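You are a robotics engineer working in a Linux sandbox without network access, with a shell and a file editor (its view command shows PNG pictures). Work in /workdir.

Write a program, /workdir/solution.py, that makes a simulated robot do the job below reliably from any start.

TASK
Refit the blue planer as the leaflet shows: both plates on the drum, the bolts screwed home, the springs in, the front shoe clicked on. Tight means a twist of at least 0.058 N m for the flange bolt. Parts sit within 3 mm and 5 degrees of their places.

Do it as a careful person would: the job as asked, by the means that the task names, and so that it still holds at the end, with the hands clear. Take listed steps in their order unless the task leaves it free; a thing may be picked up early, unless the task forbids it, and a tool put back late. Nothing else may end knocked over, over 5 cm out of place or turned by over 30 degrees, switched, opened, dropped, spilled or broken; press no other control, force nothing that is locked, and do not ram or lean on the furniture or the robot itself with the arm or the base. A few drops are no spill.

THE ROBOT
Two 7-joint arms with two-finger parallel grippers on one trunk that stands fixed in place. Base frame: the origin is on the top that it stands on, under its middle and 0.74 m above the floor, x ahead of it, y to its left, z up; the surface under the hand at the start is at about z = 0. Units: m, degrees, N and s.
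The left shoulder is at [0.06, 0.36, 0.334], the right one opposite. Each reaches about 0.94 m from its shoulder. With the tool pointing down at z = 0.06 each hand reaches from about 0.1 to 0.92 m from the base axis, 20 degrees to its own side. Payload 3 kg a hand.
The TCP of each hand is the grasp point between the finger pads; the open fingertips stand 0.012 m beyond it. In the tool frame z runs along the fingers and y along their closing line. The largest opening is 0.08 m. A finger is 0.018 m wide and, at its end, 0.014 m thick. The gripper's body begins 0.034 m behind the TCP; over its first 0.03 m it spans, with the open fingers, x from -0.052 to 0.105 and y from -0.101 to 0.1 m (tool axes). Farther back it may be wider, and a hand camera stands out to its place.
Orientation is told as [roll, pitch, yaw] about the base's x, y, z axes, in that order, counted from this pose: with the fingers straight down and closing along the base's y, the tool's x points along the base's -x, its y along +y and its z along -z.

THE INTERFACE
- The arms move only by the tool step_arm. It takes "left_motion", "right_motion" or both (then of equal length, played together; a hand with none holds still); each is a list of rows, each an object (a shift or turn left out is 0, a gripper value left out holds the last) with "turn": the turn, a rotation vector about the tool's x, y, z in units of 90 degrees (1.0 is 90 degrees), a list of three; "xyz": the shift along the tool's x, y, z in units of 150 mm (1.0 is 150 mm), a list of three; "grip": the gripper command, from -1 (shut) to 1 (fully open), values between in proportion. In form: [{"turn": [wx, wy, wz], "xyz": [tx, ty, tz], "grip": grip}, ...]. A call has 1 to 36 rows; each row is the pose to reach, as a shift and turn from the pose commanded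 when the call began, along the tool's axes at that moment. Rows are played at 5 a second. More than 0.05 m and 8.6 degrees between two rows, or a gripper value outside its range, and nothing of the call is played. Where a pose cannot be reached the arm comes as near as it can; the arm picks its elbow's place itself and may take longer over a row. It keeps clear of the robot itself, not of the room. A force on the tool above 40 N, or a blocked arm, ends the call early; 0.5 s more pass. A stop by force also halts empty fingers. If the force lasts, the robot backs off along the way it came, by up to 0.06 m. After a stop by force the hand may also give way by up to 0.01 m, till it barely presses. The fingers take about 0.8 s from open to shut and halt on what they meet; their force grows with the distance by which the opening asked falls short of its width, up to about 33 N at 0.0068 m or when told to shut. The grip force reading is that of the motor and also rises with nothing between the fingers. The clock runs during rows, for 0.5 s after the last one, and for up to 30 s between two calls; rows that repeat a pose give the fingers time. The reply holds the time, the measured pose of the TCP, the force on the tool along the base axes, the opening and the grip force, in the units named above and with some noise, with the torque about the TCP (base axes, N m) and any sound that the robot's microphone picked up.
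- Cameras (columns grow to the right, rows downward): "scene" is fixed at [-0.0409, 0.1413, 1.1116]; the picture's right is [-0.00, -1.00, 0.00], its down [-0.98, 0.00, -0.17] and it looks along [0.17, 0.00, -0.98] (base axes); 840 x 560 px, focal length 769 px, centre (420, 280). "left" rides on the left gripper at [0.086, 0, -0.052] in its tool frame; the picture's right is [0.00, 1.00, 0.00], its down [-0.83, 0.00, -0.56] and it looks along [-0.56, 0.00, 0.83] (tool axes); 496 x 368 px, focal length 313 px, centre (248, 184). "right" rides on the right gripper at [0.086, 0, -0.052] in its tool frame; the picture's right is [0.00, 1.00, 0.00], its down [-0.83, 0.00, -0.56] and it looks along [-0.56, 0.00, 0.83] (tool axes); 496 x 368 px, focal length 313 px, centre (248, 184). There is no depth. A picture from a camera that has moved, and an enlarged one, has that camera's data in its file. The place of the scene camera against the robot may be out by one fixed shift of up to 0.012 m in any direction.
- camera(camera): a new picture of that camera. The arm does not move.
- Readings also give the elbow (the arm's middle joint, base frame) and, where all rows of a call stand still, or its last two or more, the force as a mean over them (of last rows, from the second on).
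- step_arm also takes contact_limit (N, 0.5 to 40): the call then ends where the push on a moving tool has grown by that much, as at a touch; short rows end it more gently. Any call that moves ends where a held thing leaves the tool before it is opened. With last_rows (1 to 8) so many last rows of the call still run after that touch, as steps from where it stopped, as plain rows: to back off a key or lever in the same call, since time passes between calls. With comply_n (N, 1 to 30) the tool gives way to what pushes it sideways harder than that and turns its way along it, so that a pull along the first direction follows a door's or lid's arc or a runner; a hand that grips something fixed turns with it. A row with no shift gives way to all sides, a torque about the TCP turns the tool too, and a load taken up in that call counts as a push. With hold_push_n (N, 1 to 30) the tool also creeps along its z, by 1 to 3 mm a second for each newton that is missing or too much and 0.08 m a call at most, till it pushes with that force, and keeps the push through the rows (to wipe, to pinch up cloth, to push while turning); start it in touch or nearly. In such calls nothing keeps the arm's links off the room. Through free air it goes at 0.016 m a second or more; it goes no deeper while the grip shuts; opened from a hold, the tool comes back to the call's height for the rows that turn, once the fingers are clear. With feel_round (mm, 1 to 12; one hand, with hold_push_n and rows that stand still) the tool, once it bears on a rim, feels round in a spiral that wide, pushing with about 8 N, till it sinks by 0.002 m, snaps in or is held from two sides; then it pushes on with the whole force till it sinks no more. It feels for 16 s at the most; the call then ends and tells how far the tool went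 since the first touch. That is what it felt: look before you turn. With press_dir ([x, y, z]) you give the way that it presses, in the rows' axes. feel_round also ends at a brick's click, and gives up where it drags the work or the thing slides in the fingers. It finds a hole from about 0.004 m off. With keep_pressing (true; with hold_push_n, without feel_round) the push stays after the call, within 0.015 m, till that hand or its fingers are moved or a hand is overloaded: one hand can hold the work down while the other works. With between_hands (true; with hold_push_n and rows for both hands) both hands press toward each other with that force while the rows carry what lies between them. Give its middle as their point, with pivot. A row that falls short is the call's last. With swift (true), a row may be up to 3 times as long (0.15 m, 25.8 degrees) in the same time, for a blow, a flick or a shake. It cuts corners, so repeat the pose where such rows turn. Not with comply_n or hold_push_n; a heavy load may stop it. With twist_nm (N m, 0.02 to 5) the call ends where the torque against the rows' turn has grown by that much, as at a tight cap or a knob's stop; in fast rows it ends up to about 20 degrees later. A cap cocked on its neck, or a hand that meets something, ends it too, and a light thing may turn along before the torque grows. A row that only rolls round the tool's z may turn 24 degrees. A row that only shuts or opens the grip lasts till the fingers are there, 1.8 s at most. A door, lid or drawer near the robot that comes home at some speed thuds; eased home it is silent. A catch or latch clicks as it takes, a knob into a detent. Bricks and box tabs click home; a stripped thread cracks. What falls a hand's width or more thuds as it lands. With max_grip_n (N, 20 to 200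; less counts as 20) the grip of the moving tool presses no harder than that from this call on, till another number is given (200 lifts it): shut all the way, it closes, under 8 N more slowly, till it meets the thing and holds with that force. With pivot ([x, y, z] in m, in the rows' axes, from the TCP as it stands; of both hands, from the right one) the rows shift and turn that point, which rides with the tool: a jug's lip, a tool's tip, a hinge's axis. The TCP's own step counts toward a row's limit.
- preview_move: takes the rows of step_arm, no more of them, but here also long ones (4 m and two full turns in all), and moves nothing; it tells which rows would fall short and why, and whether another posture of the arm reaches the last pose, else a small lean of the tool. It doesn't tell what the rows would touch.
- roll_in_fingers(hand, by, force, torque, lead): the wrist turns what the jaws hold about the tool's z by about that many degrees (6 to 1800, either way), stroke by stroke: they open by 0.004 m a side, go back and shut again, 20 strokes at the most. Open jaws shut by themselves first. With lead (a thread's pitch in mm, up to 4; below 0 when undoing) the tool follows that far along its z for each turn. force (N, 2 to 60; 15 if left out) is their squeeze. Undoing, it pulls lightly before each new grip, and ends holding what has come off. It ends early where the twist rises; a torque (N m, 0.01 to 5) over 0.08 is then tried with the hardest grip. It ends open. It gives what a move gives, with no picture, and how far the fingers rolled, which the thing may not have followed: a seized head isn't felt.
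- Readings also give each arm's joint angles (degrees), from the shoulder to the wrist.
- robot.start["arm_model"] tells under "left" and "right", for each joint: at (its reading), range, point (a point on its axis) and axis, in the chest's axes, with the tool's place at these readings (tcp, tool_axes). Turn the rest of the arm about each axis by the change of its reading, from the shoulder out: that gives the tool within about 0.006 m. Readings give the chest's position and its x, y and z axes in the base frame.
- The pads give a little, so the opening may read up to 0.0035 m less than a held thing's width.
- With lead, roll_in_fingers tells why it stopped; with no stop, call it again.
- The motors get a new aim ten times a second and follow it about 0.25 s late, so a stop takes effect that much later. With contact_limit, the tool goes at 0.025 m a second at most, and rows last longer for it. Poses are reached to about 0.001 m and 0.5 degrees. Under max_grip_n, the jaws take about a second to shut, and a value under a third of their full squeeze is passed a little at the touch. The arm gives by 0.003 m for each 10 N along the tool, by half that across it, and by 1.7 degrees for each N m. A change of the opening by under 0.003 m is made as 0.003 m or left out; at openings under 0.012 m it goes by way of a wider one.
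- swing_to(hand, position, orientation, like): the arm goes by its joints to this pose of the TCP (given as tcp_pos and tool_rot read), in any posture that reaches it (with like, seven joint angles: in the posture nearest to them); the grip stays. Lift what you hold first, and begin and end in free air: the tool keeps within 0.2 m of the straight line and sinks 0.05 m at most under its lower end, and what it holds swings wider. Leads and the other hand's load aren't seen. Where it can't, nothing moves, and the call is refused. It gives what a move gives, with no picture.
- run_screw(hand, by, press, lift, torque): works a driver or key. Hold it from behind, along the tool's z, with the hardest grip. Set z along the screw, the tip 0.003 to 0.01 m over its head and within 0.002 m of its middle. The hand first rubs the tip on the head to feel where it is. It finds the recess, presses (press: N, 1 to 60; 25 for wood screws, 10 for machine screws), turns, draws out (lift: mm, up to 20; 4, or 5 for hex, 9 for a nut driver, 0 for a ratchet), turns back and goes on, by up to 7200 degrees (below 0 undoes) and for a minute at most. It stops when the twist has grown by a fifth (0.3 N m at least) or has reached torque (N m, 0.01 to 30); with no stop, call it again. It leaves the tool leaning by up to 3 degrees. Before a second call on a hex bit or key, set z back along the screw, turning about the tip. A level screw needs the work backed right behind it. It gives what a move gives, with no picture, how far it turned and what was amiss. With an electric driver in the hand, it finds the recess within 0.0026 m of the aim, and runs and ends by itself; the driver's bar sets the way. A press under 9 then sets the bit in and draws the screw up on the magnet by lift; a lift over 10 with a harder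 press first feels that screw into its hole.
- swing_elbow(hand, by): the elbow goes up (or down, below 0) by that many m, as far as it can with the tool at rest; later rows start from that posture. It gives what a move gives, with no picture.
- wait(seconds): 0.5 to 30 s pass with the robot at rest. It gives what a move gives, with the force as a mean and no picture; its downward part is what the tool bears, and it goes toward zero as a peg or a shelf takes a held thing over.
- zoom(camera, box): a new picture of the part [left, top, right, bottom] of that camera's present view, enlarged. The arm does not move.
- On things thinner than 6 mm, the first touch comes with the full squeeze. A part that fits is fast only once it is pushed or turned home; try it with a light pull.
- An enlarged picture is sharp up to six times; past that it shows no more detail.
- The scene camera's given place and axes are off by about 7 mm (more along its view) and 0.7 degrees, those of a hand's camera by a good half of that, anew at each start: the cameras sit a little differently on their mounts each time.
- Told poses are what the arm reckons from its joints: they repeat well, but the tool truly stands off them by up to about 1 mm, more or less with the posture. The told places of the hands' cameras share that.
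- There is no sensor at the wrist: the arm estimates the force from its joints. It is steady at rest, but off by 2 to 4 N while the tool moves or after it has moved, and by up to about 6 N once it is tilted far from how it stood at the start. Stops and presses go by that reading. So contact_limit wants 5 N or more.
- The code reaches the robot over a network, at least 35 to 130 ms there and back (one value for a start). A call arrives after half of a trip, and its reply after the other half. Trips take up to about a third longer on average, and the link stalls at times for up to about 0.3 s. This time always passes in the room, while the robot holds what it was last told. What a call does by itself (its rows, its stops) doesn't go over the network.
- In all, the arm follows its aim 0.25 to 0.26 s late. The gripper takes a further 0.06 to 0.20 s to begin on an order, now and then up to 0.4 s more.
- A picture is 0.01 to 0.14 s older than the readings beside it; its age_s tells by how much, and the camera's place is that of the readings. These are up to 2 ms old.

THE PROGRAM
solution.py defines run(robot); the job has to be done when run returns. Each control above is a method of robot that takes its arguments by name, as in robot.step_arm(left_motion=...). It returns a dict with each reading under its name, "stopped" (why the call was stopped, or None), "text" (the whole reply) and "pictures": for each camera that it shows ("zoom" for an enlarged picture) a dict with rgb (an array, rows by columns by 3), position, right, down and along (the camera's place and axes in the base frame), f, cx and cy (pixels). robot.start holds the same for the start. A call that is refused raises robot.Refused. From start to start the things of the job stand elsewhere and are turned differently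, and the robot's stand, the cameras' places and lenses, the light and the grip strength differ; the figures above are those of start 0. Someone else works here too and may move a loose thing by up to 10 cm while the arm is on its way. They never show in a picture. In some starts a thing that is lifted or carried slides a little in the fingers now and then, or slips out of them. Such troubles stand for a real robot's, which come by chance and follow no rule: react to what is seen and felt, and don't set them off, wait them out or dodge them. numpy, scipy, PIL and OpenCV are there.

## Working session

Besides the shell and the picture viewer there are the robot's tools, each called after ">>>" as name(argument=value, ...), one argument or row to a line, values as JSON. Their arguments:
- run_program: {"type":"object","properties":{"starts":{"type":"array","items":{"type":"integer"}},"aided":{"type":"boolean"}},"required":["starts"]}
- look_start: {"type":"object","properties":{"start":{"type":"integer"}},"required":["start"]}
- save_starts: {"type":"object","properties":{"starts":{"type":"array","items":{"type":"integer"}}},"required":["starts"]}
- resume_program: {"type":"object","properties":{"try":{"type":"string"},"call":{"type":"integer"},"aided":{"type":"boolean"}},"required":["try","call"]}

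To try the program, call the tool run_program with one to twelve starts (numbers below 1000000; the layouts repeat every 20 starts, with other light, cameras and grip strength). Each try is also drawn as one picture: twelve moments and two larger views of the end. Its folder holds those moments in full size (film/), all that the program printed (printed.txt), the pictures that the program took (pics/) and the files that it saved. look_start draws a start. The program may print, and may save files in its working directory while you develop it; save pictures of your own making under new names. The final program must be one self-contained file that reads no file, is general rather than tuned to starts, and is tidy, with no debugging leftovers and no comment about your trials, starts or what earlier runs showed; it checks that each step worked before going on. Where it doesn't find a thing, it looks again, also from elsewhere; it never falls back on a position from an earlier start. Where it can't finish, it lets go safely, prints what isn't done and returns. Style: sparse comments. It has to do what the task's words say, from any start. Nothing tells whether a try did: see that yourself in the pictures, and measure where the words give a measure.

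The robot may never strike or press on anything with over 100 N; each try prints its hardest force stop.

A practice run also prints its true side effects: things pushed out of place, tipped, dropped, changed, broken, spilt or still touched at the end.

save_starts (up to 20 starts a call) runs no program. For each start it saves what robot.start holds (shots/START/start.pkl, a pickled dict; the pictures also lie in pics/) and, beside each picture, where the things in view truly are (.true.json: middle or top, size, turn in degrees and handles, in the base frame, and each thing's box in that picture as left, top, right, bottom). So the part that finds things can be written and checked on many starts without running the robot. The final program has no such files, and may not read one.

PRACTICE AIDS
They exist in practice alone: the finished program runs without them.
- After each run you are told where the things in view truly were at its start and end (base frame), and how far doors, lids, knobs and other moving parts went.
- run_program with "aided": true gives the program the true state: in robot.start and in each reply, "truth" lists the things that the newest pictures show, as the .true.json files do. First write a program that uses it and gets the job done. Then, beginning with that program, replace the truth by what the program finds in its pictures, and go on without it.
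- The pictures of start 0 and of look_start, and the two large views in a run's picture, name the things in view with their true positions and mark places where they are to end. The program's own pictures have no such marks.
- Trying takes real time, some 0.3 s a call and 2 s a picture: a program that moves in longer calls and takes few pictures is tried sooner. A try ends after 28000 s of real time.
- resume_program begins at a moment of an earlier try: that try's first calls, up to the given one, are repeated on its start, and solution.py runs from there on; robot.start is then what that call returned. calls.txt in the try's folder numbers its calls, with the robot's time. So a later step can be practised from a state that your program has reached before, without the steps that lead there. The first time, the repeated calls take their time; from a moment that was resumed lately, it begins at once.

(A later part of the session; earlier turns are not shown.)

```bash
cd /workdir && cat src/08_search.py src/09_work.py
```

```text
# ---------------------------------------------------------------- finding the parts

def floors(point, within=0.0):
    """The heights of all that stands under a point."""
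    return FIXTURES[outside(point[None], FIXTURES)[:2, 0].max(0) < within, 4]


def settled(kind, T, views):
    """A part that is about upright is taken as upright. The floor sets the height of a spring and a lying bolt."""
    thing = Thing(kind, T, views)
    upright = thing.tilt < (8 if kind is SPRING else 2.5)
    if upright:
        thing.pose = aligned(T @ at(*kind.middle), 2, UP) @ at(*-kind.middle)
    if thing.lying or upright and kind is SPRING:
        way = UP if upright else thing.middle - views[0].camera[:3, 3]
        rises = floors(thing.middle) - thing.corners[:, 2].min()
        thing.pose = at(*way / way[2] * min(rises[(rises > -4.5) & (rises < 2)], default=0)) @ thing.pose
    return thing


def identify(kinds, views, spot, guess, others, bar):
    """The part that the views show best, if any. A first guess that leaves doubt is tried in all turns."""
    def best():
        # Seen from its end, a spring passes for a bolt more easily than a bolt for a spring.
        return max(found, key=lambda f: f[2] * (1.35 if f[0] is SPRING and f[2] > bar else 1))

    def doubt(kind, T, worth):
        sure = {SPRING: 1.7, BOLT: 1.2}.get(kind, 1.28)
        return worth < sure or Thing(kind, T).tilt > (8 if kind is SPRING else 3)

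    found = []
    for kind in kinds:
        found.append((kind, *best_of(kind, views, *guess(kind), others)))
        if kind is SPRING and not doubt(*found[-1]):
            break
    doubtful = sorted(found, key=lambda f: -f[2])[:2] if doubt(*best()) else []
    for centred, (kind, T, _) in product((0, 1), doubtful):
        found.append((kind, *tumbled(kind, at(*centred * (spot - carry(T, kind.middle))) @ T, views, others)))
        if best()[2] > 1.2:
            break
    kind, T, worth = best()
    return settled(kind, T, views) if worth > bar else None


class Scout(Cell):
    """Keeps a list of the parts seen, and of the places not yet searched."""

    def __init__(self, robot):
        super().__init__(robot)
        self.unseen, self.lost_at, self.searches = None, None, 0

    def forget(self):
        self.things, self.unseen = [thing for thing in self.things if thing.seated], None

    def note(self, thing):
        if thing and all(np.linalg.norm(thing.middle - known.middle) > 8 for known in self.things
                         if known.kind is thing.kind or not known.seated):
            self.things.append(thing)

    def besides(self, thing):
        return [other for other in self.things if other is not thing.real]

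    def others(self, but=None):
        return [(STATION, np.eye(4), -1)] + [(t.kind.shape, t.pose, 0) for t in self.things if t is not but]

    def on_bench(self, points):
        blocks = np.vstack([FIXTURES[FIXTURES[:, 4] > -100], KEEP_OUT])
        feet = [(*hand.linkage.points[1, :2], 135) for hand in self.hands.values()] + [(15, 0, 60)]
        local = carry(inv(self.hand.linkage.base), points)
        return ((outside(points, blocks)[:2].max(0).min(1) > 0)
                & np.all([np.hypot(local[:, 0] - x, local[:, 1] - y) > r for x, y, r in feet], axis=0))

    def pair(self, spot, margin):
        """Two views from well apart, the second slanting if it can; other ones after a search that came to nothing."""
        def sights():
            return [view.camera[:3, 3] - spot for view in views]

        views = [self.view(spot, margin)]
        with suppress(NoWay):
            for _ in range(1 + self.searches % 3):
                views.append(self.view(spot, margin, unlike=[UP, *sights()]))
        return views[-2:] if len(views) > 1 else views + [self.view(spot, margin, unlike=sights())]

    def examine(self, eye, spot, length):
        """The part that a patch of this length, seen from the eye, turns out to be."""
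        def guess(kind):
            steps = span(max(4 + 2 * kind.grain, length / 2 - kind.radius / 2 - 20 * (length > 40)), kind.grain)
            shifts = box(steps, steps, span(14, kind.grain))
            return [at(*spot) @ R for R in kind.rests], shifts + shifts[:, 2:] * (ray - UP)

        ray, low = (spot - eye) / (spot - eye)[2], floors(spot, 6)
        spot = spot + ray * (max(low[low < -115].max() + 2, -138) - spot[2])
        kinds, bar = ((SPRING, BOLT), 0.85) if length < 40 else ((SETTING, CLAMP, SHOE), 1.0)
        return identify(kinds, self.pair(spot, min(length, 100) / 2 + 11), spot, guess, self.others(), bar)

    def scan(self, spot, follow=True):
        """Look at the bench round a spot and examine every patch that no known part explains."""
        view = self.view(spot, 90, 320)
        uv = view.pixels(self.unseen)
        self.unseen = self.unseen[~(view.inside(uv, 30) & view.sample(uncovered(view, 8), uv))]
        mask = unlike_wood(view)
        for _ in range(10):
            for thing in self.things:
                mask &= ~cover(view, thing.corners, 3)
            found = [f for f in patches(view, mask) if f[1] < 150 and self.on_bench(f[0][None])[0]]
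            if not found:
                return
            middle, length, outline = found[0]
            known = len(self.things)
            with suppress(NoWay):
                if view.inside(outline, 1).all():
                    self.note(self.examine(view.camera[:3, 3], middle, length))
                elif follow:
                    self.scan(middle, False)
            if len(self.things) == known:
                mask &= cv2.fillConvexPoly(np.ones(mask.shape, np.uint8), outline, 0) > 0

    def scan_planer(self, kind, spot):
        """Look for a part that has fallen on the planer round a spot."""
        def guess(_):
            shifts = box(span(40, kind.grain), span(30, kind.grain), (0, 3, 6) if spot[2] < SOLE else (0,))
            return [at(*spot - UP * carry(R, kind.shape.corners)[:, 2].min()) @ R for R in kind.rests], shifts

        self.note(identify([kind], self.pair(spot, 25 + kind.radius), spot, guess, self.others(), 1.2))

    def seek(self, kind):
        """The loose parts of a kind, searched for outward from their tray or from where one was lost."""
        if self.unseen is None:
            spots = box(range(-313, 300, 30), range(-325, 500, 30), (-140,))
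            self.unseen = np.vstack([spots[self.on_bench(spots)], PLANER_SPOTS])
        start, self.lost_at = kind.tray if self.lost_at is None else self.lost_at, None
        while True:
            loose = [thing for thing in self.things if thing.kind is kind and not thing.seated]
            if loose:
                return loose
            if not len(self.unseen):
                self.searches += 1
                raise NoWay(f'no {kind.name} was found')
            nearest = np.linalg.norm(self.unseen - start, axis=1).argmin()
            spot, self.unseen = self.unseen[nearest], np.delete(self.unseen, nearest, 0)
            with suppress(NoWay):
                self.scan(spot) if spot[2] < -100 else self.scan_planer(kind, spot)

    def look_again(self, thing):
        """Make sure that the part has not moved and sharpen its pose, if it shows from where the hand is."""
        kind = thing.kind
        view = self.hand.look(thing.corners, 6)
        seen = inv(view.camera) @ thing.pose
        shown = view.edges(kind.shape, seen, blockers_in(view, self.others(thing)))[0]
        if len(shown) < 0.3 * len(kind.shape.outline(seen)):
            return
        T, worth = polish(kind, thing.pose, [view], self.others(thing))
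        if worth < 0.75 or gap(T, thing.pose)[0] > 2.5 + kind.grain:
            self.lost_at = thing.middle
            raise Trouble(f'the {kind.name} is no longer where it was')
        T, _ = polish(kind, thing.pose, [view, *thing.views], self.others(thing))
        thing.pose = settled(kind, T, [view]).pose

    def inspect(self, kind, seat):
        """The part that lies on or near this seat, if there is one."""
        def guess(_):
            steps = span(3 * kind.grain, kind.grain)
            turns = {BOLT: range(0, 60, 10), SPRING: range(0, 360, 60)}.get(kind, (0, 4, -4))
            return [seat @ rz(a) for a in turns], box(steps, steps, span(5, kind.grain) + 3)

        views = self.pair(carry(seat, kind.middle / 2), min(kind.radius, 40) + 6)
        return identify([kind], views, seat[:3, 3], guess, self.others(), 1.2)

    def register(self, hidden):
        """Take out what the arm's reckoning is off by in this posture."""
        view = self.hand.look(box((-42, 42), (-70, 50), (0,)))
        others = [(thing.kind.shape, thing.pose, 0.7) for thing in [*self.things, hidden]]
        T, worth = fit(PLANER, np.eye(4), [view], [0.3, 0.3, 0.1, 1e-3, 1e-3, 1e-3], (1.2, 0.7, 0.4), others)
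        if worth > 0.3 and np.linalg.norm(T[:3, 3]) < 1.5:
            self.hand.rebase(T)


# ---------------------------------------------------------------- ways to hold the parts

HOVER, SPREAD, TIGHT = 32, 23.4, 0.1
# By how much the fingers open beyond a part, and how clear they stay of other things.
ROOM = (7, 2.0), (5.5, 1.0), (4, 0.2)


def leaning(tilt, depth):
    """The tool's pose over a part's top, tilted about the closing line, with the fingers reaching this deep."""
    a = math.radians(abs(tilt))
    return at(z=9 * math.sin(a) + 8.6 * math.cos(a) - depth) @ ry(tilt) @ DOWN @ at(z=-3.4)


def swerve(tool):
    """How far the tool is from pointing down with its camera toward the robot."""
    return math.degrees(math.acos(min(1.0, -tool[2, 2]))) + 0.06 * abs(heading(-tool[:3, 0]))


class Hold:
    """The tool's pose on a part as the fingers meet it, and the part's pose and width in the shut hand."""

    def __init__(self, tool, width, cost, skew=np.eye(4), plain=True):
        self.meets, self.held, self.width, self.cost, self.plain = skew @ tool, inv(tool), width, cost, plain
        self.on_hex, self.least = width == BOLT.width, width - 3.5


def top_holds(kind, skews=((0, 0),), asides=(0, 7, -7, 14, -14), shorts=(0, 1, 2.4), yaws=(0,), step=10):
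    """Closing fingers turn a bolt onto its flats and right a spring, so these may be met askew."""
    return [Hold(rz(yaw) @ at(x=aside) @ leaning(tilt, kind.depth - short), kind.width,
                 0.5 * abs(tilt) + abs(roll) + 0.3 * abs(spin) + 30 * abs(aside) / kind.radius + 6 * short,
                 rz(spin) @ at(z=-3) @ rx(roll) @ at(z=3), not (aside or short and kind.round))
            for yaw, tilt, (roll, spin), aside, short in product(yaws, span(40, step), skews, asides, shorts)]


def side_holds(width, z, most):
    """A round part is pinched at this height near the ends of the fingers, from any side."""
    return [Hold(at(z=z) @ ry(tilt) @ DOWN @ at(x, 0, -7.6 - abs(x) / 4), width, 30 + tilt ** 2 / 300 + abs(x))
            for tilt, x in product(span(most, 5), (0, 4, -4))]


HOLDS = {
    **{kind: top_holds(kind, yaws=(0, 180), step=5) for kind in PLATES},
    BOLT: top_holds(BOLT, [(0, spin) for spin in span(18, 9)], (0,), (0, 1.5)) + side_holds(14, -6.6, 180),
    SPRING: top_holds(SPRING, [(roll, 0) for roll in span(12, 6)], (0, 2, -2), (0, 1.5)) + side_holds(14, -2.8, 120),
    SHOE: top_holds(SHOE) + [Hold(at(33 * np.sign(tilt), 0, -8.3) @ rx(180) @ leaning(tilt, 7), SHOE.width, 30)
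                             for tilt in span(50, 5) if tilt]}


def likenesses(thing, on_hex):
    """Turns of a part that make no difference to a hold."""
    if not thing.kind.round or on_hex:
        return turned(np.eye(4), 360, thing.kind.symmetry)
    ends = [np.eye(4)] + [at(z=-SPRING.height) @ rx(180)] * (thing.kind is SPRING)
    return [end @ rz(a + heading((thing.pose @ end)[2] if thing.tilt > 3 else (thing.pose @ end)[0] * [1, -1, 1, 1]))
            for end in ends for a in range(0, 360, 15)]


class Grip:
    """A hold on a given part, which is turned by one of its likenesses."""

    def __init__(self, thing, hold, likeness):
        self.thing, self.kind, self.hold, self.likeness = thing, thing.kind, hold, likeness
        self.tool, self.opening, self.reachable = thing.pose @ likeness @ hold.meets, hold.width, None
        self.cost = hold.cost + 0.3 * swerve(self.tool) + 50 * abs(self.tool[2, 1])


def grips(thing, plain=False):
    """The ways to take a part, the least awkward first; plain ones leave a margin and suit any spin."""
    found = []
    for on_hex in (False,) if plain and thing.lying else (False, True):
        holds = [hold for hold in HOLDS[thing.kind] if hold.on_hex == on_hex and (hold.plain or not plain)]
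        for likeness in likenesses(thing, on_hex) if holds else ():
            rises = (thing.pose @ likeness)[2] @ np.array([hold.meets for hold in holds])
            from_above = (rises[:, 2] < -0.55) & (abs(rises[:, 1]) < 0.5)
            found += [Grip(thing, holds[i], likeness) for i in np.flatnonzero(from_above)]
    return sorted(found, key=lambda grip: grip.cost)


def pinches(thing, leans=range(-40, 61, 10), rolls=range(-24, 25, 12)):
    """Ways to take a part just as it lies, across its narrow way; it may turn between the closing fingers."""
    kind, points, found = thing.kind, carry(thing.pose, thing.kind.skin), []
    frames = [at(*thing.middle) @ rz(yaw) for yaw in range(0, 360, 6 if kind.round else 1)]
    if not kind.round:
        narrowest = turned_on(min(frames, key=lambda T: np.ptp(points @ T[:3, 1])), 180)
        frames = [T @ rx(roll) @ at(aside) for T, roll, aside in product(narrowest, rolls, span(36, 6))]
    for frame in frames:
        x, y, z = carry(inv(frame), points).T
        low, high = z[abs(x) < 8].min(initial=99), z[abs(x) < 8].max(initial=-99)
        ends = [low + 1, low + 3] + [high - 8.5, high - 6] * int(high - low > 16)
        for end, lean in product([end for end in ends if end < high - 1], leans):
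            tool = frame @ at(z=end) @ leaning(lean, 0)
            local = carry(inv(tool), points)
            between, beyond = (local[(abs(local[:, 0]) < 11) & (local[:, 2] < deep), 1] for deep in (13, 19))
            width = np.ptp(between) if len(between) else 99
            if width < 70 and local[:, 2].min() > -28 and (kind.round or np.ptp(beyond) < width + 3.5):
                cost = 4 * np.ptp(y) + 8 * (end - low) + np.linalg.norm(frame[:3, 3] - thing.middle)
                hold = Hold(inv(thing.pose) @ tool @ at(y=between.min() + width / 2), width, cost)
                hold.least = 2
                found.append(Grip(thing, hold, np.eye(4)))
    return found


class Goals:
    """Poses to bring a part to, on its seat or on the bench, and which holds are known to serve for that."""

    def __init__(self, poses, seated=False):
        self.poses, self.seated = np.reshape(poses, (-1, 4, 4)), seated
        self.served, self.stations = {}, {}


def entries(kind, seat):
    """The poses in which a part is let go: plates lean to clear the rear sole, bolts stand on their thread."""
    edge = at(0, -kind.width / 2, -kind.height)
    if kind in PLATES:
        return Goals([seat @ edge @ rx(17) @ inv(edge)], True)
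    return Goals(turned_on(at(z=BOLT_TRAVEL * (kind is BOLT)) @ seat, 15 if kind.round else 180), True)


def turned_on(T, step):
    return [T @ rz(a) for a in range(0, 360, step)]


def turning(tool, axis, by, step=15):
    """Poses that turn the tool about an upright line through a point."""
    count = max(1, math.ceil(abs(by) / step))
    return [at(*axis) @ rz(by * (i + 1) / count) @ at(*-axis) @ tool for i in range(count)]


# ---------------------------------------------------------------- handling the parts

class Porter(Scout):
    """Takes parts up and sets them down."""

    def __init__(self, robot):
        super().__init__(robot)
        self.taken = None
        self.start_afresh()

    def start_afresh(self):
        self.delivered, self.tried, self.visited, self.bumps = False, [], [], 0

    def roomy(self, ways, room=None, raise_by=0):
        """The grips that leave the hand room, the roomiest first, one for each way of turning the tool."""
        seen, room = set(), room or ROOM[:3 - self.bumps % 3]
        for (spare, need), grip in product(room, sorted(ways, key=lambda grip: grip.cost)):
            turn, tool = (grip.thing, *grip.tool[:3, :3].round(1).ravel()), at(z=raise_by) @ grip.tool
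            if turn not in seen and has_room(tool, grip.hold.width + spare, need, self.besides(grip.thing)):
                seen.add(turn)
                grip.opening = grip.hold.width + spare
                yield grip

    def settings(self, thing, hold, goals):
        """Tool poses that bring the held part to one of the goals, each with the poses to follow."""
        screws = hold.on_hex and goals.seated
        short = at(z={BOLT: 0 if screws else 1.8, SPRING: 3, SHOE: 2}.get(thing.kind, 7))
        tools = goals.poses @ inv(hold.held)
        tools = tools[tools[:, 2, 2] < (-0.55 if goals.seated else -0.25)]
        for tool in sorted(tools, key=lambda T: swerve(rz(-30 * screws) @ T)):
            then = [tool] + (turning(tool, (tool @ hold.held)[:3, 3], -60) if screws else [])
            if (all(has_room(short @ T, hold.width + 4, 0.5, self.besides(thing)) for T in then)
                    and self.can_reach(at(z=HOVER) @ tool, then)):
                yield tool, then

    def serves(self, grip, goals):
        key = grip.hold.held.tobytes()
        if key not in goals.served:
            goals.served[key] = any(self.settings(grip.thing, grip.hold, goals))
        return goals.served[key]

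    def within_reach(self, grip):
        if grip.reachable is None:
            grip.reachable = self.can_reach(at(z=HOVER) @ grip.tool, [grip.tool])
        return grip.reachable

    def holds(self, hold):
        return hold.least < self.hand.opening < hold.width + 1.5

    def pick(self, grip):
        hand, thing = self.hand, grip.thing
        before = Thing(thing.kind, thing.pose)
        self.look_again(thing)
        moved = at(*thing.middle - before.middle) if thing.kind.round else thing.pose @ inv(before.pose)
        tool = moved @ grip.tool
        hand.move(at(z=thing.kind.depth + 8) @ tool, speed=60, opening=grip.opening)
        if hand.feel(tool, 6, 20) and hand.tool[2, 3] - tool[2, 3] > 2:
            self.bumps += 1
            raise Trouble(f'the fingers met something on their way to the {thing.kind.name}')
        hand.grip(0)
        if not self.holds(grip.hold):
            raise Trouble(f'the {thing.kind.name} was not gripped')
        self.things.remove(thing)
        self.taken = tool
        hand.move(at(z=HOVER) @ hand.aim, speed=40)

    def in_hand(self, grip, held):
        """The part's pose in the fingers, where it may have slid from the pose last known."""
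        hand, kind = self.hand, grip.kind
        if not self.holds(grip.hold):
            raise Trouble(f'the {kind.name} has left the fingers')
        held = held @ inv(grip.likeness)
        view = hand.look(carry(hand.tool @ held, kind.shape.corners), 8)
        return between_fingers(kind, view, held) @ grip.likeness

    def present(self, grip, hold, goals):
        """Bring the held part over one of the goals, and give that."""
        for tool, then in islice(self.settings(grip.thing, hold, goals), 6):
            hanging = tool[2, 3] - carry(tool @ hold.held, grip.kind.shape.corners)[:, 2].min()
            with suppress(NoWay):
                self.travel(at(z=HOVER + 10 * (grip.kind is SHOE)) @ tool, then, hanging=hanging)
                return tool @ hold.held
        raise NoWay(f'the {grip.kind.name} cannot be set down')

    def align(self, grip, hold, goals):
        """The goal over which the held part is brought, and the hold as it is seen there."""
        for _ in range(4):
            part, self.delivered = self.present(grip, hold, goals), goals.seated
            expected, hold = hold, Hold(inv(self.in_hand(grip, hold.held)), hold.width, 0)
            if gap(hold.held, expected.held)[1] < 6:
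                return part, hold
        raise Trouble(f'the {grip.kind.name} does not sit still in the fingers')

    def let_go(self, kind):
        hand, self.taken = self.hand, None
        hand.grip(hand.opening + 5)
        hand.move(hand.aim @ at(z=-HOVER) if kind in PLATES else at(z=HOVER) @ hand.aim, speed=50)

    def set_down(self, grip, goals):
        hand, hold = self.hand, grip.hold
        part, hold = self.align(grip, hold, goals) if grip.kind.round else (self.present(grip, hold, goals), hold)
        tool = part @ inv(hold.held)
        hand.move(at(z=16) @ tool, speed=60)
        hand.feel(at(z=-1) @ tool, 5.5, 10)
        self.let_go(grip.kind)

    def insert(self, grip, goals):
        """Set the held part on its seat and let go of it; a bolt that is held by its head is started on its thread."""
        hand, kind, hold = self.hand, grip.kind, grip.hold
        clear, short = {BOLT: (9, 2.5), SPRING: (12, 5), SHOE: (30, 5)}.get(kind, (11, 8))
        for _ in range(3):
            part, hold = self.align(grip, hold, goals)
            self.register(Thing(kind, hand.tool @ hold.held))
            tool = part @ inv(hold.held)
            hand.move(at(z=clear) @ tool, speed=60)
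            hand.feel(at(z=-2) @ tool, 5.5, 10)
            if hand.tool[2, 3] - tool[2, 3] > short and kind not in PLATES:
                hand.feel_round(3)
            if hand.tool[2, 3] - tool[2, 3] < short:
                if hold.on_hex and swerve(tool) < 15:
                    hand.move(at(z=-1) @ hand.aim)
                    hand.play(turning(hand.aim, part[:3, 3], -60, 7.5))
                return self.let_go(kind)
        raise Trouble(f'the {kind.name} did not go in')

    def bring(self, ways, goals):
        """Carry a part to one of the goals by the first of these grips that will do; False if none does."""
        for grip in islice((g for g in ways if self.serves(g, goals) and self.within_reach(g)), 12):
            if self.approach(grip.tool, [], grip.opening + 14 * grip.kind.round):
                self.pick(grip)
                (self.insert if goals.seated else self.set_down)(grip, goals)
                return True
        return False

    def approach(self, tool, then, opening):
        """Go to a place just over the tool's pose; False if there is no way to, or it was twice of no use."""
        with suppress(NoWay):
            if sum(np.less(gap(tool, T), (3, 8)).all() for T in self.tried) < 2:
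                self.tried.append(tool)
                self.travel(at(z=HOVER) @ tool, [tool, *then], opening)
                return True
        return False

    def recover(self):
        """Put back what is held, draw the hand up and forget where the loose parts were."""
        hand, taken, self.taken = self.hand, self.taken, None
        hand.aim = hand.tool
        if taken is not None:
            with suppress(Trouble, self.robot.Refused):
                if hand.opening > 2:
                    hand.move(at(z=HOVER) @ hand.aim, speed=50)
                    self.travel(at(z=HOVER) @ taken)
                    hand.feel(taken, 6, 20)
                    self.delivered = False
            self.lost_at = np.r_[hand.tool[:2, 3], floors(hand.tool[:3, 3]).max()]
        with suppress(Trouble, self.robot.Refused):
            hand.grip(max(hand.opening, 12) + 4)
            hand.move(at(z=HOVER) @ hand.aim, speed=50)
        self.forget()
```

```bash
cd /workdir && cat src/10_shift.py src/11_fit.py
```

```text
# ---------------------------------------------------------------- parts that lie awkwardly

# Tilts at which a part stays on the bench, each with the tilts from which it falls there.
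STANDS = {SETTING: {0: (0, 15, -15)}, CLAMP: {0: (0, 15, -15)}, BOLT: {0: (0,), 69: (68, 78), 110: (102, 118)},
          SPRING: {0: (0, 16), 90: (90,)}, SHOE: {0: (0,), 56: (56, 78), 90: (87,), 180: (180,)}}
PERCH = np.array([0, 130, SOLE])


def leans(thing):
    return thing.kind is SHOE and 20 < thing.tilt < 70


def rocking(shoe):
    """The poses of a leaning shoe, high side at +y, as it turns up about the tips of its pegs."""
    T, pegs = shoe.pose @ rz(180 * (shoe.pose[2, 1] < 0)), at(z=-SHOE.height)
    return [T @ pegs @ rx(-a) @ inv(pegs) for a in np.linspace(-4, heading(T[2, 2:0:-1]), 16)]


def resting(thing, T, spot):
    """The part turned as in T, with its middle over the spot and its foot as high as that."""
    copy = Thing(thing.kind, T, real=thing.real)
    copy.pose = at(*(spot - copy.middle)[:2], spot[2] - copy.corners[:, 2].min()) @ T
    return copy


def level(thing):
    """A flat part as it comes to lie on the bench; a leaning shoe is taken to be rocked onto its pegs."""
    T = rocking(thing)[-1] if thing.kind is SHOE and thing.tilt < 70 else thing.pose
    over = rx(180 * (thing.kind is SHOE and thing.tilt > 110))
    return resting(thing, rz(heading(T[:3, 0])) @ over, np.r_[carry(T, thing.kind.middle)[:2], BENCH])


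class Shifter(Porter):
    """Gets a part into a place and a pose from which it can be taken to its seat."""

    def handy(self, ways, goals=None):
        """Whether one of these grips could be taken with ease, and would then serve for the goals."""
        ways = (grip for grip in self.roomy(ways, [(7, 3.5)], 1) if goals is None or self.serves(grip, goals))
        return any(map(self.within_reach, islice(ways, 20)))

    def distances(self, thing, shift=(0, 0, 0)):
        """How far a part would be from each thing round it after this shift."""
        points = carry(thing.pose, thing.kind.shape.points[::2]) + shift
        return np.r_[outside(points, FIXTURES).max(0).min(0),
                     [t.kind.shape.distance(carry(inv(t.pose), points)).min() for t in self.besides(thing)]]

    @lru_cache(2)
    def open_places(self, hand):
        """Places on the bench, first those where this hand can lean the most ways."""
        def ways(spot):
            tools = [[at(*spot + 25 * UP) @ R @ DOWN for R in turned(ry(lean), 360, 60)] for lean in (-28, 0, 45)]
            counts = [sum(has_room(T, 30, 1) and self.can_reach(at(z=HOVER) @ T, [T]) for T in row) for row in tools]
            return np.sqrt(counts).sum()

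        spots = box(range(-260, 181, 70), range(-250, 501, 70), (BENCH,))
        spots = [spot for spot in spots[self.on_bench(spots)] if floors(spot, 45).max() == BENCH]
        return sorted(spots, key=lambda spot: -ways(spot))

    def clearings(self, thing):
        """Open places with room for this part, well apart and not yet tried often."""
        taken = []
        for spot in self.open_places(self.hand):
            if all(np.linalg.norm(spot - other) > 110 for other in taken) and sum(s is spot for s in self.visited) < 4:
                if (np.linalg.norm(self.unseen - spot, axis=1) < 50).any():
                    self.scan(spot)
                if all(np.linalg.norm(spot - t.middle) > thing.kind.radius + t.kind.radius + 25
                       for t in self.besides(thing)):
                    taken.append(spot)
                    yield spot

    def stations(self, thing, spot, goals, steps):
        """The goals at a spot on the bench from which a part gets to further goals in so many steps."""
        kind, poses = thing.kind, []
        if tuple(spot) not in goals.stations:
            for (rest, tilts), yaw in product(STANDS[kind].items(), range(0, 360, 30)):
                copy = resting(thing, rz(yaw) @ ry(rest), spot)
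                if not (copy.lying and goals.seated) and self.handy(grips(copy, True), goals):
                    for tilt in tilts:
                        T = resting(thing, rz(yaw) @ ry(tilt), spot).pose
                        poses += turned_on(T, 360 if kind in PLATES else 180)
            goals.stations[tuple(spot)] = Goals(poses)
        found = goals.stations[tuple(spot)]
        return self.stations(thing, spot, found, steps - 1) if steps > 1 else found

    def upright(self, thing, seat):
        """A round part goes to its seat by way of the rear sole, where the hand can lean far to stand it up."""
        return self.stations(thing, PERCH, seat, 1) if thing.kind.round else seat

    def lay(self, thing, seat):
        """Set a part down in the open so that it takes the fewest further grips to its seat."""
        ways, goals = list(self.roomy(grips(thing))), self.upright(thing, seat)
        if thing.kind.round and self.bring(ways, goals):
            return PERCH
        for steps in (1, 2) if any(map(self.within_reach, ways)) else ():
            for spot in islice(self.clearings(thing), 3):
                if self.bring(ways, self.stations(thing, spot, goals, steps)):
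                    self.visited.append(spot)
                    return spot
        return None

    def move_out(self, thing, seat):
        """Take a part out of a tight corner as it lies."""
        if any(np.linalg.norm((spot - thing.middle)[:2]) < 45 for spot in self.visited):
            return None
        ways = list(self.roomy(pinches(thing) + (grips(thing) if thing.kind is SHOE else [])))
        for spot in islice(self.clearings(thing), 3) if any(map(self.within_reach, ways)) else ():
            copies = [resting(thing, rz(yaw) @ thing.pose, spot) for yaw in range(0, 360, 30)]
            if thing.kind.round:
                goals = self.stations(thing, spot, self.upright(thing, seat), 2)
                poses = [c.pose for c in copies if self.handy(grips(c, True), goals)]
            else:
                poses = [c.pose for c in copies if self.handy(grips(level(c), True))]
            if self.bring(ways, Goals(poses)):
                self.visited.append(spot)
                return spot
        return None

    def shifted(self, thing, shift):
        """A part as it would be after a shift, or None if it has no place there."""
        kind, end = thing.kind, thing.middle + shift
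        fall = thing.corners[:, 2].min() - floors(end).max()
        if fall > 40 or not self.on_bench(end[None])[0] or kind.round and floors(end, -4).max() < floors(end, 4).max():
            return None
        if kind.round:
            return Thing(kind, at(*shift[:2], -max(0.0, fall)) @ thing.pose, real=thing)
        copy = Thing(kind, at(*shift) @ thing.pose, real=thing)
        if self.distances(level(copy))[1:].min() > 3:
            return level(copy)
        return copy if kind in PLATES and (thing.tilt < 8 or abs(unit(shift) @ thing.pose[:3, 0]) > 0.9) else None

    def shifts(self, thing):
        """Straight free ways along which a part can slide, the shortest first, and the part at their ends."""
        now = self.distances(thing).clip(None, 2.5) - 0.3
        steps, ride = span(100, 5) if thing.kind.round else span(132, 12), 3 * UP * (thing.kind in PLATES)
        for shift in sorted(box(steps, steps, (0,)), key=np.linalg.norm)[1:]:
            copy, way = self.shifted(thing, shift), np.linspace(shift, 0.15 * shift, 6) + ride
            if copy and all((self.distances(thing, part) > now).all() for part in way):
                yield shift, copy

    def presses(self, thing, tools, opening, path):
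        """Those tool poses from which the hand has room and reach for a path of shifts."""
        for need, tool in product((3, 1), sorted(tools, key=swerve)):
            poses = [at(*shift) @ tool for shift in path]
            if (all(has_room(T, opening, need, self.besides(thing)) for T in poses)
                    and self.can_reach(at(z=HOVER) @ poses[0], poses)):
                yield poses

    def touches(self, thing):
        """Openings, each with the tool's poses in which both fingertips or one of them can bear on a part."""
        kind, tips = thing.kind, [(0, (0, 6, -6, 10, -10)), (76, (45, -45))]
        if kind is SHOE and thing.tilt < 70:
            tops = [carry(rocking(thing)[1], (0, 29, 0)) if thing.tilt > 20 else thing.pose[:3, 3]]
            tips = [(SPREAD * (thing.tilt <= 20), (0,))]
        else:
            points = carry(thing.pose, kind.shape.points)
            tops = [np.r_[p[:2], points[np.hypot(*(points - p).T[:2]) < kind.width / 2 + 7, 2].max()]
                    for p in carry(thing.pose, kind.middle + box((0,) if kind.round else (0, -28, 28), (0,), (0,)))]
        for top, (opening, asides) in product(tops, tips):
            tools = [at(*top) @ rz(yaw) @ at(y=aside) @ leaning(tilt, 0)
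                     for yaw, aside, tilt in product(range(0, 360, 15), asides, range(-30, 41, 10))]
            tools = [poses[0] for poses in islice(self.presses(thing, tools, opening, [np.zeros(3)]), 40)]
            if tools:
                yield opening, tools

    def slides(self, thing):
        """Shifts that bring a part to where it can be gripped, then those that at least get it off its tray."""
        def handy(part):
            return self.handy(grips(part, True) if part.kind is SHOE else pinches(part, (-30, 0, 30), (0,)))

        if thing.kind is SHOE and abs(thing.pose[2, 1]) > 0.95:
            # A shoe on its long edge is tipped toward its pegs.
            yield -20 * thing.pose[:3, 2]
        lower = []
        for shift, copy in islice(self.shifts(thing), 0 if handy(thing) and not leans(thing) else 200):
            if handy(copy):
                yield shift
            elif copy.corners[:, 2].min() < thing.corners[:, 2].min() - 4:
                lower.append(shift)
        yield from lower

    def drag(self, thing, _):
        """Slide a part under the fingertips."""
        hand, touches = self.hand, list(self.touches(thing))
        for shift in self.slides(thing) if touches else ():
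            back = 4 * unit(shift)
            for opening, tools in touches:
                for poses in islice(self.presses(thing, tools, opening, [-back, shift / 2, shift]), 3):
                    if self.approach(poses[0], poses[1:], opening):
                        self.look_again(thing)
                        hand.move(at(z=5) @ poses[0], speed=40)
                        hand.feel(at(z=-3) @ poses[0], 6, 10)
                        way = shift + 0.75 * back
                        if thing.kind.round:
                            hand.play(polyline(hand.aim, [at(*T, -1.5) @ hand.aim for T in ((0, 0), way[:2])], 2, 3))
                        else:
                            hand.wipe([at(*way) @ hand.aim])
                        return thing.middle + shift
        return None

    def rock(self, shoe, _):
        """Stand a leaning shoe on its pegs: one fingertip leads its high side down till both bear on it."""
        hand, copy = self.hand, self.shifted(shoe, np.zeros(3))
        if not copy or not self.handy(grips(copy, True)):
            return None
        turns = rocking(shoe)
        path = [carry(T, (0, 26, 0)) - carry(turns[-1], (0, 26, 0)) for T in turns]
        tools = [turns[-1] @ rz(yaw) @ leaning(tilt, 0) for yaw, tilt in product((0, 180), range(-30, 31, 10))]
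        for poses in islice(self.presses(shoe, tools, SPREAD, path), 3):
            if self.approach(poses[0], poses[-1:], SPREAD):
                self.look_again(shoe)
                hand.move(at(z=3) @ poses[0], speed=40)
                hand.play(poses + poses[-1:])
                hand.feel(at(z=-8) @ hand.aim, 6, 10)
                return copy.middle
        return None

    def shift(self, things, goals):
        """Improve matters for one of the parts, and find it again."""
        for thing in things:
            for way in [self.lay] + [self.rock, self.drag] * leans(thing) + [self.move_out, self.drag]:
                spot = way(thing, goals)
                if spot is not None:
                    self.hand.move(at(z=5) @ self.hand.aim, speed=10)
                    self.hand.move(at(z=HOVER) @ self.hand.aim, speed=50)
                    self.things = self.besides(thing)
                    return self.scan_planer(thing.kind, spot) if spot is PERCH else self.scan(spot)
        raise NoWay(f'there is no way to grip the {things[0].kind.name}')


# ---------------------------------------------------------------- the job

# How far a part may be beside and above its seat, and turned: when home, and when only set on it.
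HOME, ON_PINS = (1.6, 1.5, 3), (7, 8, 22)
ROUGHLY = {BOLT: (2.5, 8, 14), SPRING: (2, 4.5, 8), SHOE: (2.5, 5, 5)}


def in_place(thing, seat, beside, above, turn):
    if not thing:
        return False
    kind = thing.kind
    off = thing.middle - carry(seat, kind.middle)
    yaw = (heading(thing.pose[:3, 0]) + kind.symmetry / 2) % kind.symmetry - kind.symmetry / 2
    return np.hypot(*off[:2]) < beside and off[2] < above and thing.tilt < turn and (kind.round or abs(yaw) < turn)


class Fitter(Shifter):
    """Brings the parts to their seats and makes them fast."""

    def fetch(self, kind, seat):
        goals = entries(kind, seat)
        for _ in range(12):
            things = self.seek(kind)
            if self.bring(self.roomy(grip for thing in things for grip in grips(thing)), goals):
                return
            self.shift(things, goals)
        raise NoWay(f'the {kind.name} cannot be got at')

    def nudge(self, plate, seat):
        """Slide a plate that rides on its pins to its seat and round there, under two fingertips, till it drops."""
        hand, now = self.hand, at(*plate.pose[:3, 3]) @ rz(heading(plate.pose[:3, 0]))
        for touch in (at(y=-3) @ rz(yaw) @ leaning(0, 0) for yaw in (90, -90)):
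            if self.approach(now @ touch, [seat @ touch], 42):
                hand.move(at(z=6) @ now @ touch, speed=40)
                hand.feel(at(z=-3) @ now @ touch, 6, 10)
                goal = raised(seat @ touch, hand.aim[2, 3])
                ring = [at(*1.3 * R[:3, 0]) @ goal for R in turned(rz(heading(goal[:3, 3] - hand.aim[:3, 3])), 361, 45)]
                hand.wipe([goal, *ring, goal], 4)
                return hand.move(at(z=HOVER) @ hand.aim, speed=30)

    def screw(self, bolt, seat):
        """Turn a started bolt home, a sixth of a turn at a time; True if it came tight."""
        hand, top = self.hand, min(bolt.pose[2, 3], seat[2, 3] + BOLT_TRAVEL)

        def tool(yaw, top):
            return at(*seat[:2, 3], max(top, seat[2, 3])) @ rz(yaw) @ leaning(0, BOLT.depth)

        for start in (30, -150):
            stroke = [tool(start - a, 0) for a in (0, 30, 60)]
            if self.can_reach(at(z=HOVER) @ stroke[0], stroke):
                break
        yaw = start - (start + 5 - heading(bolt.pose[:3, 0])) % 60 + 5
        self.travel(tool(yaw, top + 12), stroke, 16)
        if hand.feel(tool(yaw, top), 6, 15) and hand.tool[2, 3] > tool(yaw, top + 2)[2, 3]:
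            raise Trouble('the fingers met something on their way to the bolt')
        for _ in range(38):
            by = max(10, yaw - start + 60)
            tight = hand.roll(by, TIGHT)
            if tight:
                break
            yaw, top = yaw - by + 60, top - by / 360
            hand.move(tool(yaw, top), opening=16)
        hand.move(at(z=HOVER) @ hand.aim, speed=50)
        return tight

    def click(self, seat):
        """Press the shoe down ever harder, giving way to side forces; True if it was heard to take."""
        hand = self.hand
        tools = [seat @ rz(yaw) @ leaning(0, 0) for yaw in (0, 180, 90, -90)]
        if not any(self.can_reach(at(z=HOVER) @ T, [T]) and self.approach(T, [], 12) for T in tools):
            raise NoWay('the shoe cannot be pressed')
        hand.move(at(z=8 - HOVER) @ hand.aim, speed=60)
        hand.feel(at(z=-10) @ hand.aim, 6, 10)
        for _ in range(18):
            step = at(*0.12 * hand.force[:2], -1.3)
            if not hand.play([step @ hand.aim] * 3) or hand.heard_snap or hand.force[2] > 34:
                break
        hand.move(at(z=HOVER + 10) @ hand.aim, speed=50)
        return hand.heard_snap

    def attempt(self, kind, seat):
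        """Bring a part to its seat unless one is there, make it fast, and see whether it is home."""
        if not self.delivered:
            self.fetch(kind, seat)
        thing = self.inspect(kind, seat)
        for _ in range(3):
            if kind in PLATES and in_place(thing, seat, *ON_PINS) and not in_place(thing, seat, *HOME):
                self.nudge(thing, seat)
                thing = self.inspect(kind, seat)
        if not in_place(thing, seat, *ROUGHLY.get(kind, HOME)):
            print(f'The {kind.name} is not on its seat.')
            self.delivered, self.lost_at = False, seat[:3, 3]
            self.forget()
            self.note(thing)
            return False
        if kind in (BOLT, SHOE):
            fast = self.screw(thing, seat) if kind is BOLT else self.click(seat)
            thing = fast and self.inspect(kind, seat)
            if not in_place(thing, seat, *HOME):
                raise Trouble(f'the {kind.name} is not home')
        thing.seated = True
        self.things.append(thing)
        return True

    def fit_part(self, kind, seat):
        """True once the part is home. Where one arm finds no way, the other has a go."""
        sides = ['left', 'right'] if kind in (SPRING, SHOE) else ['right', 'left']
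        patience = 15
        self.start_afresh()
        while patience > 0:
            patience -= 1
            try:
                self.bring_out(sides[0])
                if self.attempt(kind, seat):
                    return True
            except (Trouble, ValueError, self.robot.Refused) as trouble:
                print(f'Setback: {trouble}.')
                self.recover()
                if isinstance(trouble, NoWay):
                    sides.reverse()
                    self.visited = []
                    patience -= 3
        return False


def run(robot):
    fitter = Fitter(robot)
    for done, (kind, seat) in enumerate(SEATS):
        if not fitter.fit_part(kind, seat):
            print('Not done: ' + ', '.join(kind.name for kind, _ in SEATS[done:]) + '.')
            break
    with suppress(Trouble, robot.Refused):
        fitter.hand.move(raised(fitter.hand.aim, SWING_HEIGHT))
```

```bash
cd /workdir && cat dev/tr.sh; echo; awk '$1>1100' runs/058_start37/trace.txt | cut -c1-260 | head -120
```

```text
#!/bin/bash
# tr.sh RUN from to [width]: trace lines between robot times, shortened
awk -v a=$2 -v b=$3 '$1>=a && $1<=b' /workdir/runs/$1/trace.txt | grep -vE "bring_out|rebase|swing" | sed -E 's/ +/ /g; s/\[0s\]//; s/ -> None//; s/\[ /[/g; s/ \]/]/g; s/(left|right) hand/h/' | cut -c1-${4:-170}

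 1229    stop: the twist at the wrist rose to the torque ask  at [ 0.26  0.26 19.98] F [ 0.2 -0.7 -0.7] o 16.2
 1230 screw  -> True  [1s] 
 1235 inspect  -> bolt@[0.2 0.5 3.4] yaw 13 tilt 0  [1.51] [2s] 
 1239    swing right [  0. -20.   0. 125.   0.  75.   0.]
 1241    swing right [-70. -20.   0. 125.   0.  75.   0.]
 1245    swing right [-155.    0.    0.  125.    0.   55.    0.]
 1248    swing left [-70. -20.   0. 125.   0.  75.   0.]
 1252    swing left [  0. -20.   0. 125.   0.  75.   0.]
 1272 bring_out (left) -> None  [3s] 
 1290 examine  -> front shoe@[-134.8 -153.  -136.1] yaw 158 tilt 0  [0.25, 0.29, 1.39] [16s] 
 1315    swing left [ 93. -30.  -7. 149. -14.  48.  35.]
 1320 examine  -> spring@[-148.7  -55.9 -135.4] yaw 61 tilt 28  [0.73, 0.69, 1.32] [33s] 
 1320 scan ([-135.1 -157.6 -135. ], False) -> None  [50s] 
 1353    swing left [130. -23. -32. 137. -47.  76. -61.]
 1362    swing left [118. -24. -28. 138. -28.  67. 104.]
 1370 examine  -> spring@[-113.7  -31.6 -137.5] yaw 116 tilt 0  [2.28] [6s] 
 1370 scan ([-133.  -55. -140.]) -> None  [55s] 
 1379 look_again (spring@[-113.8  -31.2 -137.5] yaw 114 tilt 0 ) -> None [1.87, 2.11] [0s] 
 1385 pick (grip spring@[-113.8  -31.2 -137.5] yaw 114 tilt 0  tool [-116.2  -32.  -122.7    0.7  -10.     7.8] w 14 o 21.0) -> None  [0s] 
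 1389 in_hand  -> [ -1.4  -0.2   5.6  10.5   6.  119.3]  [1s] slid [ -3.8   2.1  -0.5  20.9  -0.1 117.9]
 1392 in_hand  -> [ -1.3  -0.2   5.5  10.4   6.  119.5]  [1s] slid [ 0.1 -0.1 -0.  -0.1 -0.1  0.1]
 1392    rebase [-0.01 -0.33 -0.1 ]
 1397    stop: row 7 (left hand): touche now lies on the row  at [-24.85 -56.58  10.82] F [-0.  -0.1  3.4] o 12.6
 1398    stop: row 3 (left hand): touche now lies on the row  at [-24.45 -55.68  10.72] F [-0.5 -0.6  2.6] o 12.6
 1401 insert  -> None  [3s] 
 1406 inspect  -> spring@[-21.4 -55.4  -4.1] yaw -0 tilt 0  [2.11] [2s] 
 1406 bring_out (left) -> None  [0s] 
 1412    swing left [  95.  -17.   -7.  135.  -20.   62. -175.]
 1422 look_again (spring@[-148.7  -55.9 -135.4] yaw 61 tilt 28 ) RAISED Trouble the spring is no longer where it was [0.55]
 1422 pick (grip spring@[-148.7  -55.9 -135.4] yaw 61 tilt 28  tool [-153.5  -55.7 -122.9  -12.8  -12.2   86.8] w 14 o 21.0) RAISED Trouble the spring is no longer where it was [0.55]
 1422 PRINT Setback: the spring is no longer where it was.
 1424 recover () -> None  [0s] 
 1424 bring_out (left) -> None  [0s] 
 1428    swing left [ 61.  -7.   5. 125.  32.  80.  55.]
 1449 examine  -> front shoe@[-134.6 -152.8 -136. ] yaw 158 tilt 0  [0.24, 0.29, 1.4] [20s] 
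 1479 examine  -> spring@[-149.8  -55.6 -136.9] yaw -61 tilt 13  [0.82, 0.71, 1.33] [29s] 
 1479 scan ([-133.6 -157.1 -135. ], False) -> None  [50s] 
 1479 scan ([-163.  -55. -140.]) -> None  [50s] 
 1511    swing left [  92.  -17.   -6.  134.  -16.   62. -178.]
 1521 look_again (spring@[-150.3  -55.8 -136.5] yaw -62 tilt 11 ) -> None [1.31, 1.21] [0s] 
 1527 pick (grip spring@[-150.3  -55.8 -136.5] yaw -62 tilt 11  tool [-152.8  -55.5 -123.7  -10.4   -9.9   87.1] w 14 o 21.0) -> None  [0s] 
 1530    swing left [ 62.  -6.   0. 123.   0.  63.  62.]
 1539 in_hand  -> [ 0.1 -0.1  5.3  0.4 -2.   1. ]  [1s] slid [ 0.3 -0.   0.3  0.4 -2.   1. ]
 1539    rebase [0.2  0.15 0.12]
 1544    stop: row 7 (left hand): touche now lies on the row  at [ 22.87 -55.89  10.27] F [-1.4 -0.3  2.9] o 12.9
 1545    stop: row 3 (left hand): touche now lies on the row  at [ 22.47 -56.09  10.17] F [-1.  -0.2  2.3] o 12.9
 1548 insert  -> None  [2s] 
 1553 inspect  -> spring@[ 22.8 -56.2  -3.6] yaw 1 tilt 0  [2.12] [2s] 
 1553 bring_out (left) -> None  [0s] 
 1556 lay  -> None  [0s] 
 1566 scan ([  20. -250. -152.]) -> None  [0s] 
 1572 scan ([ 160. -110. -152.]) -> None  [0s] 
 1572 move_out  -> None  [13s] 
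 1588 look_again (front shoe@[-134.9 -153.  -135.7] yaw 158 tilt 0 ) -> None [1.12, 1.31] [1s] 
 1592    stop: row 5 (left hand): touche now lies on the row  at [-136.03 -149.55 -106.91] F [-1.1 -0.2  1.5] o 23.0
 1593    stop: row 3 (left hand): touche now lies on the row  at [-136.03 -149.55 -106.91] F [-1.  -0.3  1.6] o 23.0
 1596 drag  -> [-122.9 -177.  -135.7]  [5s] 
 1603    swing left [62. 15.  6. 98. 30. 83. 60.]
 1608    preview 3 [ -90.08 -194.93  -49.69] left hand would fall short: row 3 (row 3: the arm would meet the robot's body; short by 0.019 m and 0.0 degrees; no clear posture reaches the last pose from here; it does with the tool turned by [-11.0, 6.0, 8.0] de
 1608    preview 3 [ -90.08 -194.93  -49.69] left hand would fall short: row 3 (row 3: the arm would meet the robot's body; short by 0.019 m and 0.0 degrees; no clear posture reaches the last pose from here; it does with the tool turned by [-11.0, 6.0, 8.0] de
 1618 examine  -> front shoe@[-125.7 -174.7 -136.1] yaw 158 tilt 0  [0.25, 0.26, 1.41] [25s] 
 1618 scan ([-122.9 -177.  -135.7]) -> None  [25s] 
 1618 lay  -> None  [0s] 
 1654 look_again (front shoe@[-126.1 -174.7 -135.6] yaw 158 tilt 0 ) -> None [1.36, 1.4] [1s] 
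 1658    stop: row 5 (left hand): touche now lies on the row  at [ -89.53 -188.97 -113.18] F [-0.3  0.1  2. ] o 63.0
 1660    stop: row 3 (left hand): touche now lies on the row  at [ -89.83 -188.47 -113.48] F [-0.5  0.2  1.2] o 63.0
 1660 pick (grip front shoe@[-126.1 -174.7 -135.6] yaw 158 tilt 0  tool [ -90.3 -187.8 -118.    -5.9   31.8  -24.6] w 58 o 62.5) RAISED Trouble the fingers met something on their way to the front shoe []
 1660 move_out  RAISED Trouble the fingers met something on their way to the front shoe []
 1660 PRINT Setback: the fingers met something on their way to the front shoe.
 1662 recover () -> None  [0s] 
 1662 bring_out (left) -> None  [0s] 
 1672    preview 3 [-131.2  -163.73  -41.31] left hand would fall short: row 3 (row 3: the arm would meet the robot's body; short by 0.008 m and 0.0 degrees; no clear posture reaches the last pose from here; it does with the tool turned by [-15.0, 0.0, 0.0] de
 1672    preview 3 [-131.2  -163.73  -41.31] left hand would fall short: row 3 (row 3: the arm would meet the robot's body; short by 0.009 m and 0.0 degrees; no clear posture reaches the last pose from here; it does with the tool turned by [-15.0, 0.0, 0.0] de
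 1678 examine  -> front shoe@[-120.3 -168.4 -136. ] yaw 158 tilt 40  [0.27, 1.38, 1.38] [27s] 
 1678 scan ([-114.9 -159.2 -135. ], False) -> None  [27s] 
 1678 scan ([-133.  -55. -140.]) -> None  [27s] 
 1678 lay  -> None  [0s] 
 1678 rock  -> None  [0s] 
 1711 look_again (front shoe@[-120.3 -168.8 -136.2] yaw 158 tilt 39 ) -> None [1.48, 1.41] [1s] 
 1717 drag  -> [-108.3 -168.8 -136.2]  [4s] 
 1734 examine  -> front shoe@[-104.7 -167.5 -136.7] yaw 160 tilt 32  [0.22, 1.31, 1.31] [27s] 
 1734 scan ([-108.3 -168.8 -136.2]) -> None  [28s] 
 1734 lay  -> None  [0s] 
 1734 rock  -> None  [0s] 
 1771 look_again (front shoe@[-104.5 -167.4 -136.9] yaw 160 tilt 32 ) -> None [1.29, 1.3] [1s] 
 1778 drag  -> [-116.5 -167.4 -136.9]  [3s] 
 1796 examine  -> front shoe@[-113.5 -160.4 -137.7] yaw 156 tilt 32  [0.26, 1.35, 1.35] [24s] 
 1796 scan ([-116.5 -167.4 -136.9]) -> None  [24s] 
 1796 lay  -> None  [0s] 
 1796 rock  -> None  [0s] 
 1825 look_again (front shoe@[-113.4 -160.3 -137.6] yaw 156 tilt 32 ) -> None [1.44, 1.38] [1s] 
 1832 drag  -> [-113.4 -172.3 -137.6]  [3s] 
 1851 examine  -> front shoe@[-109.9 -159.7 -137.6] yaw 157 tilt 32  [0.21, 1.31, 1.31] [27s] 
 1851 scan ([-113.4 -172.3 -137.6]) -> None  [27s] 
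 1851 lay  -> None  [0s] 
 1851 rock  -> None  [0s] 
 1884 look_again (front shoe@[-109.5 -159.8 -137.6] yaw 157 tilt 32 ) -> None [1.44, 1.35] [1s] 
 1891 drag  -> [-109.5 -171.8 -137.6]  [3s] 
 1909 examine  -> front shoe@[-104.7 -158.6 -137.5] yaw 158 tilt 32  [0.23, 1.31, 1.31] [28s] 
 1909 scan ([-109.5 -171.8 -137.6]) -> None  [28s] 
 1909 lay  -> None  [0s] 
 1909 rock  -> None  [0s] 
 1909    preview 6 [-110.19 -184.27  -96.05] left hand would fall short: row 5, 6 (row 5: the arm would meet the robot's body; short by 0.009 m and 0.0 degrees; no clear posture reaches the last pose from here; it does with the tool turned by [-15.0, 0.0, 0.0]
 1909    preview 6 [-110.19 -184.27  -96.05] left hand would fall short: row 5, 6 (row 5: the arm would meet the robot's body; short by 0.009 m and 0.0 degrees; no clear posture reaches the last pose from here; it does with the tool turned by [-15.0, 0.0, 0.0]
 1942    swing left [ 79.   4.   0. 110.   0.  66.  79.]
 1945    preview 5 [-110.19 -184.27  -96.05] left hand would fall short: row 4, 5 (row 4: the arm would meet the robot's body; short by 0.01 m and 0.0 degrees; no clear posture reaches the last pose from here; it does with the tool turned by [-15.0, 0.0, 0.0] 
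 1945    swing left [ 54.   5.  26. 110.  -2.  66.  81.]
 1947    preview 5 [-110.19 -184.27  -96.05] left hand would fall short: row 3, 4, 5 (row 3: the arm would meet the robot's body; short by 0.011 m and 0.0 degrees; no clear posture reaches the last pose from here; it does with the tool turned by [-15.0, 0.0, 0
 1947    swing left [105.   5. -26. 110.   2.  66.  78.]
 1949    preview 5 [-110.19 -184.27  -96.05] left hand would fall short: row 4, 5 (row 4: the arm would meet the robot's body; short by 0.008 m and 0.0 degrees; no clear posture reaches the last pose from here; it does with the tool turned by [-15.0, 0.0, 0.0]
 1949    swing left [ 22.   8.  59. 110.  -8.  66.  85.]
 1952    preview 5 [-110.19 -184.27  -96.05] left hand would fall short: row 4, 5 (row 4: the arm would meet the robot's body; short by 0.01 m and 0.0 degrees; no clear posture reaches the last pose from here; it does with the tool turned by [-15.0, 0.0, 0.0] 
 1952    preview 6 [-110.19 -184.27  -96.05] left hand would fall short: row 5, 6 (row 5: the arm would meet the robot's body; short by 0.01 m and 0.0 degrees; no clear posture reaches the last pose from here; it does with the tool turned by [-15.0, 0.0, 0.0] 
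 1952    preview 6 [-110.19 -184.27  -96.05] left hand would fall short: row 5, 6 (row 5: the arm would meet the robot's body; short by 0.01 m and 0.0 degrees; no clear posture reaches the last pose from here; it does with the tool turned by [-15.0, 0.0, 0.0] 
 1954    swing left [ 79.   4.   0. 110.   0.  66.  79.]
 1956    preview 5 [-110.19 -184.27  -96.05] left hand would fall short: row 2, 3, 4, 5 (row 2: the arm would meet the robot's body; short by 0.014 m and 0.0 degrees; no clear posture reaches the last pose from here; it does with the tool turned by [-11.0, 11.
 1956    swing left [ 54.   5.  26. 110.  -2.  66.  81.]
 1958    preview 5 [-110.19 -184.27  -96.05] left hand would fall short: row 2, 3, 4, 5 (row 2: the arm would meet the robot's body; short by 0.014 m and 0.0 degrees; no clear posture reaches the last pose from here; it does with the tool turned by [-11.0, 11.
 1958    swing left [105.   5. -26. 110.   2.  66.  78.]
 1960    preview 5 [-110.19 -184.27  -96.05] left hand would fall short: row 4, 5 (row 4: the arm would meet the other arm; short by 0.01 m and 0.0 degrees; no clear posture reaches the last pose from here; it does with the tool turned by [-15.0, 0.0, 0.0] deg
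```

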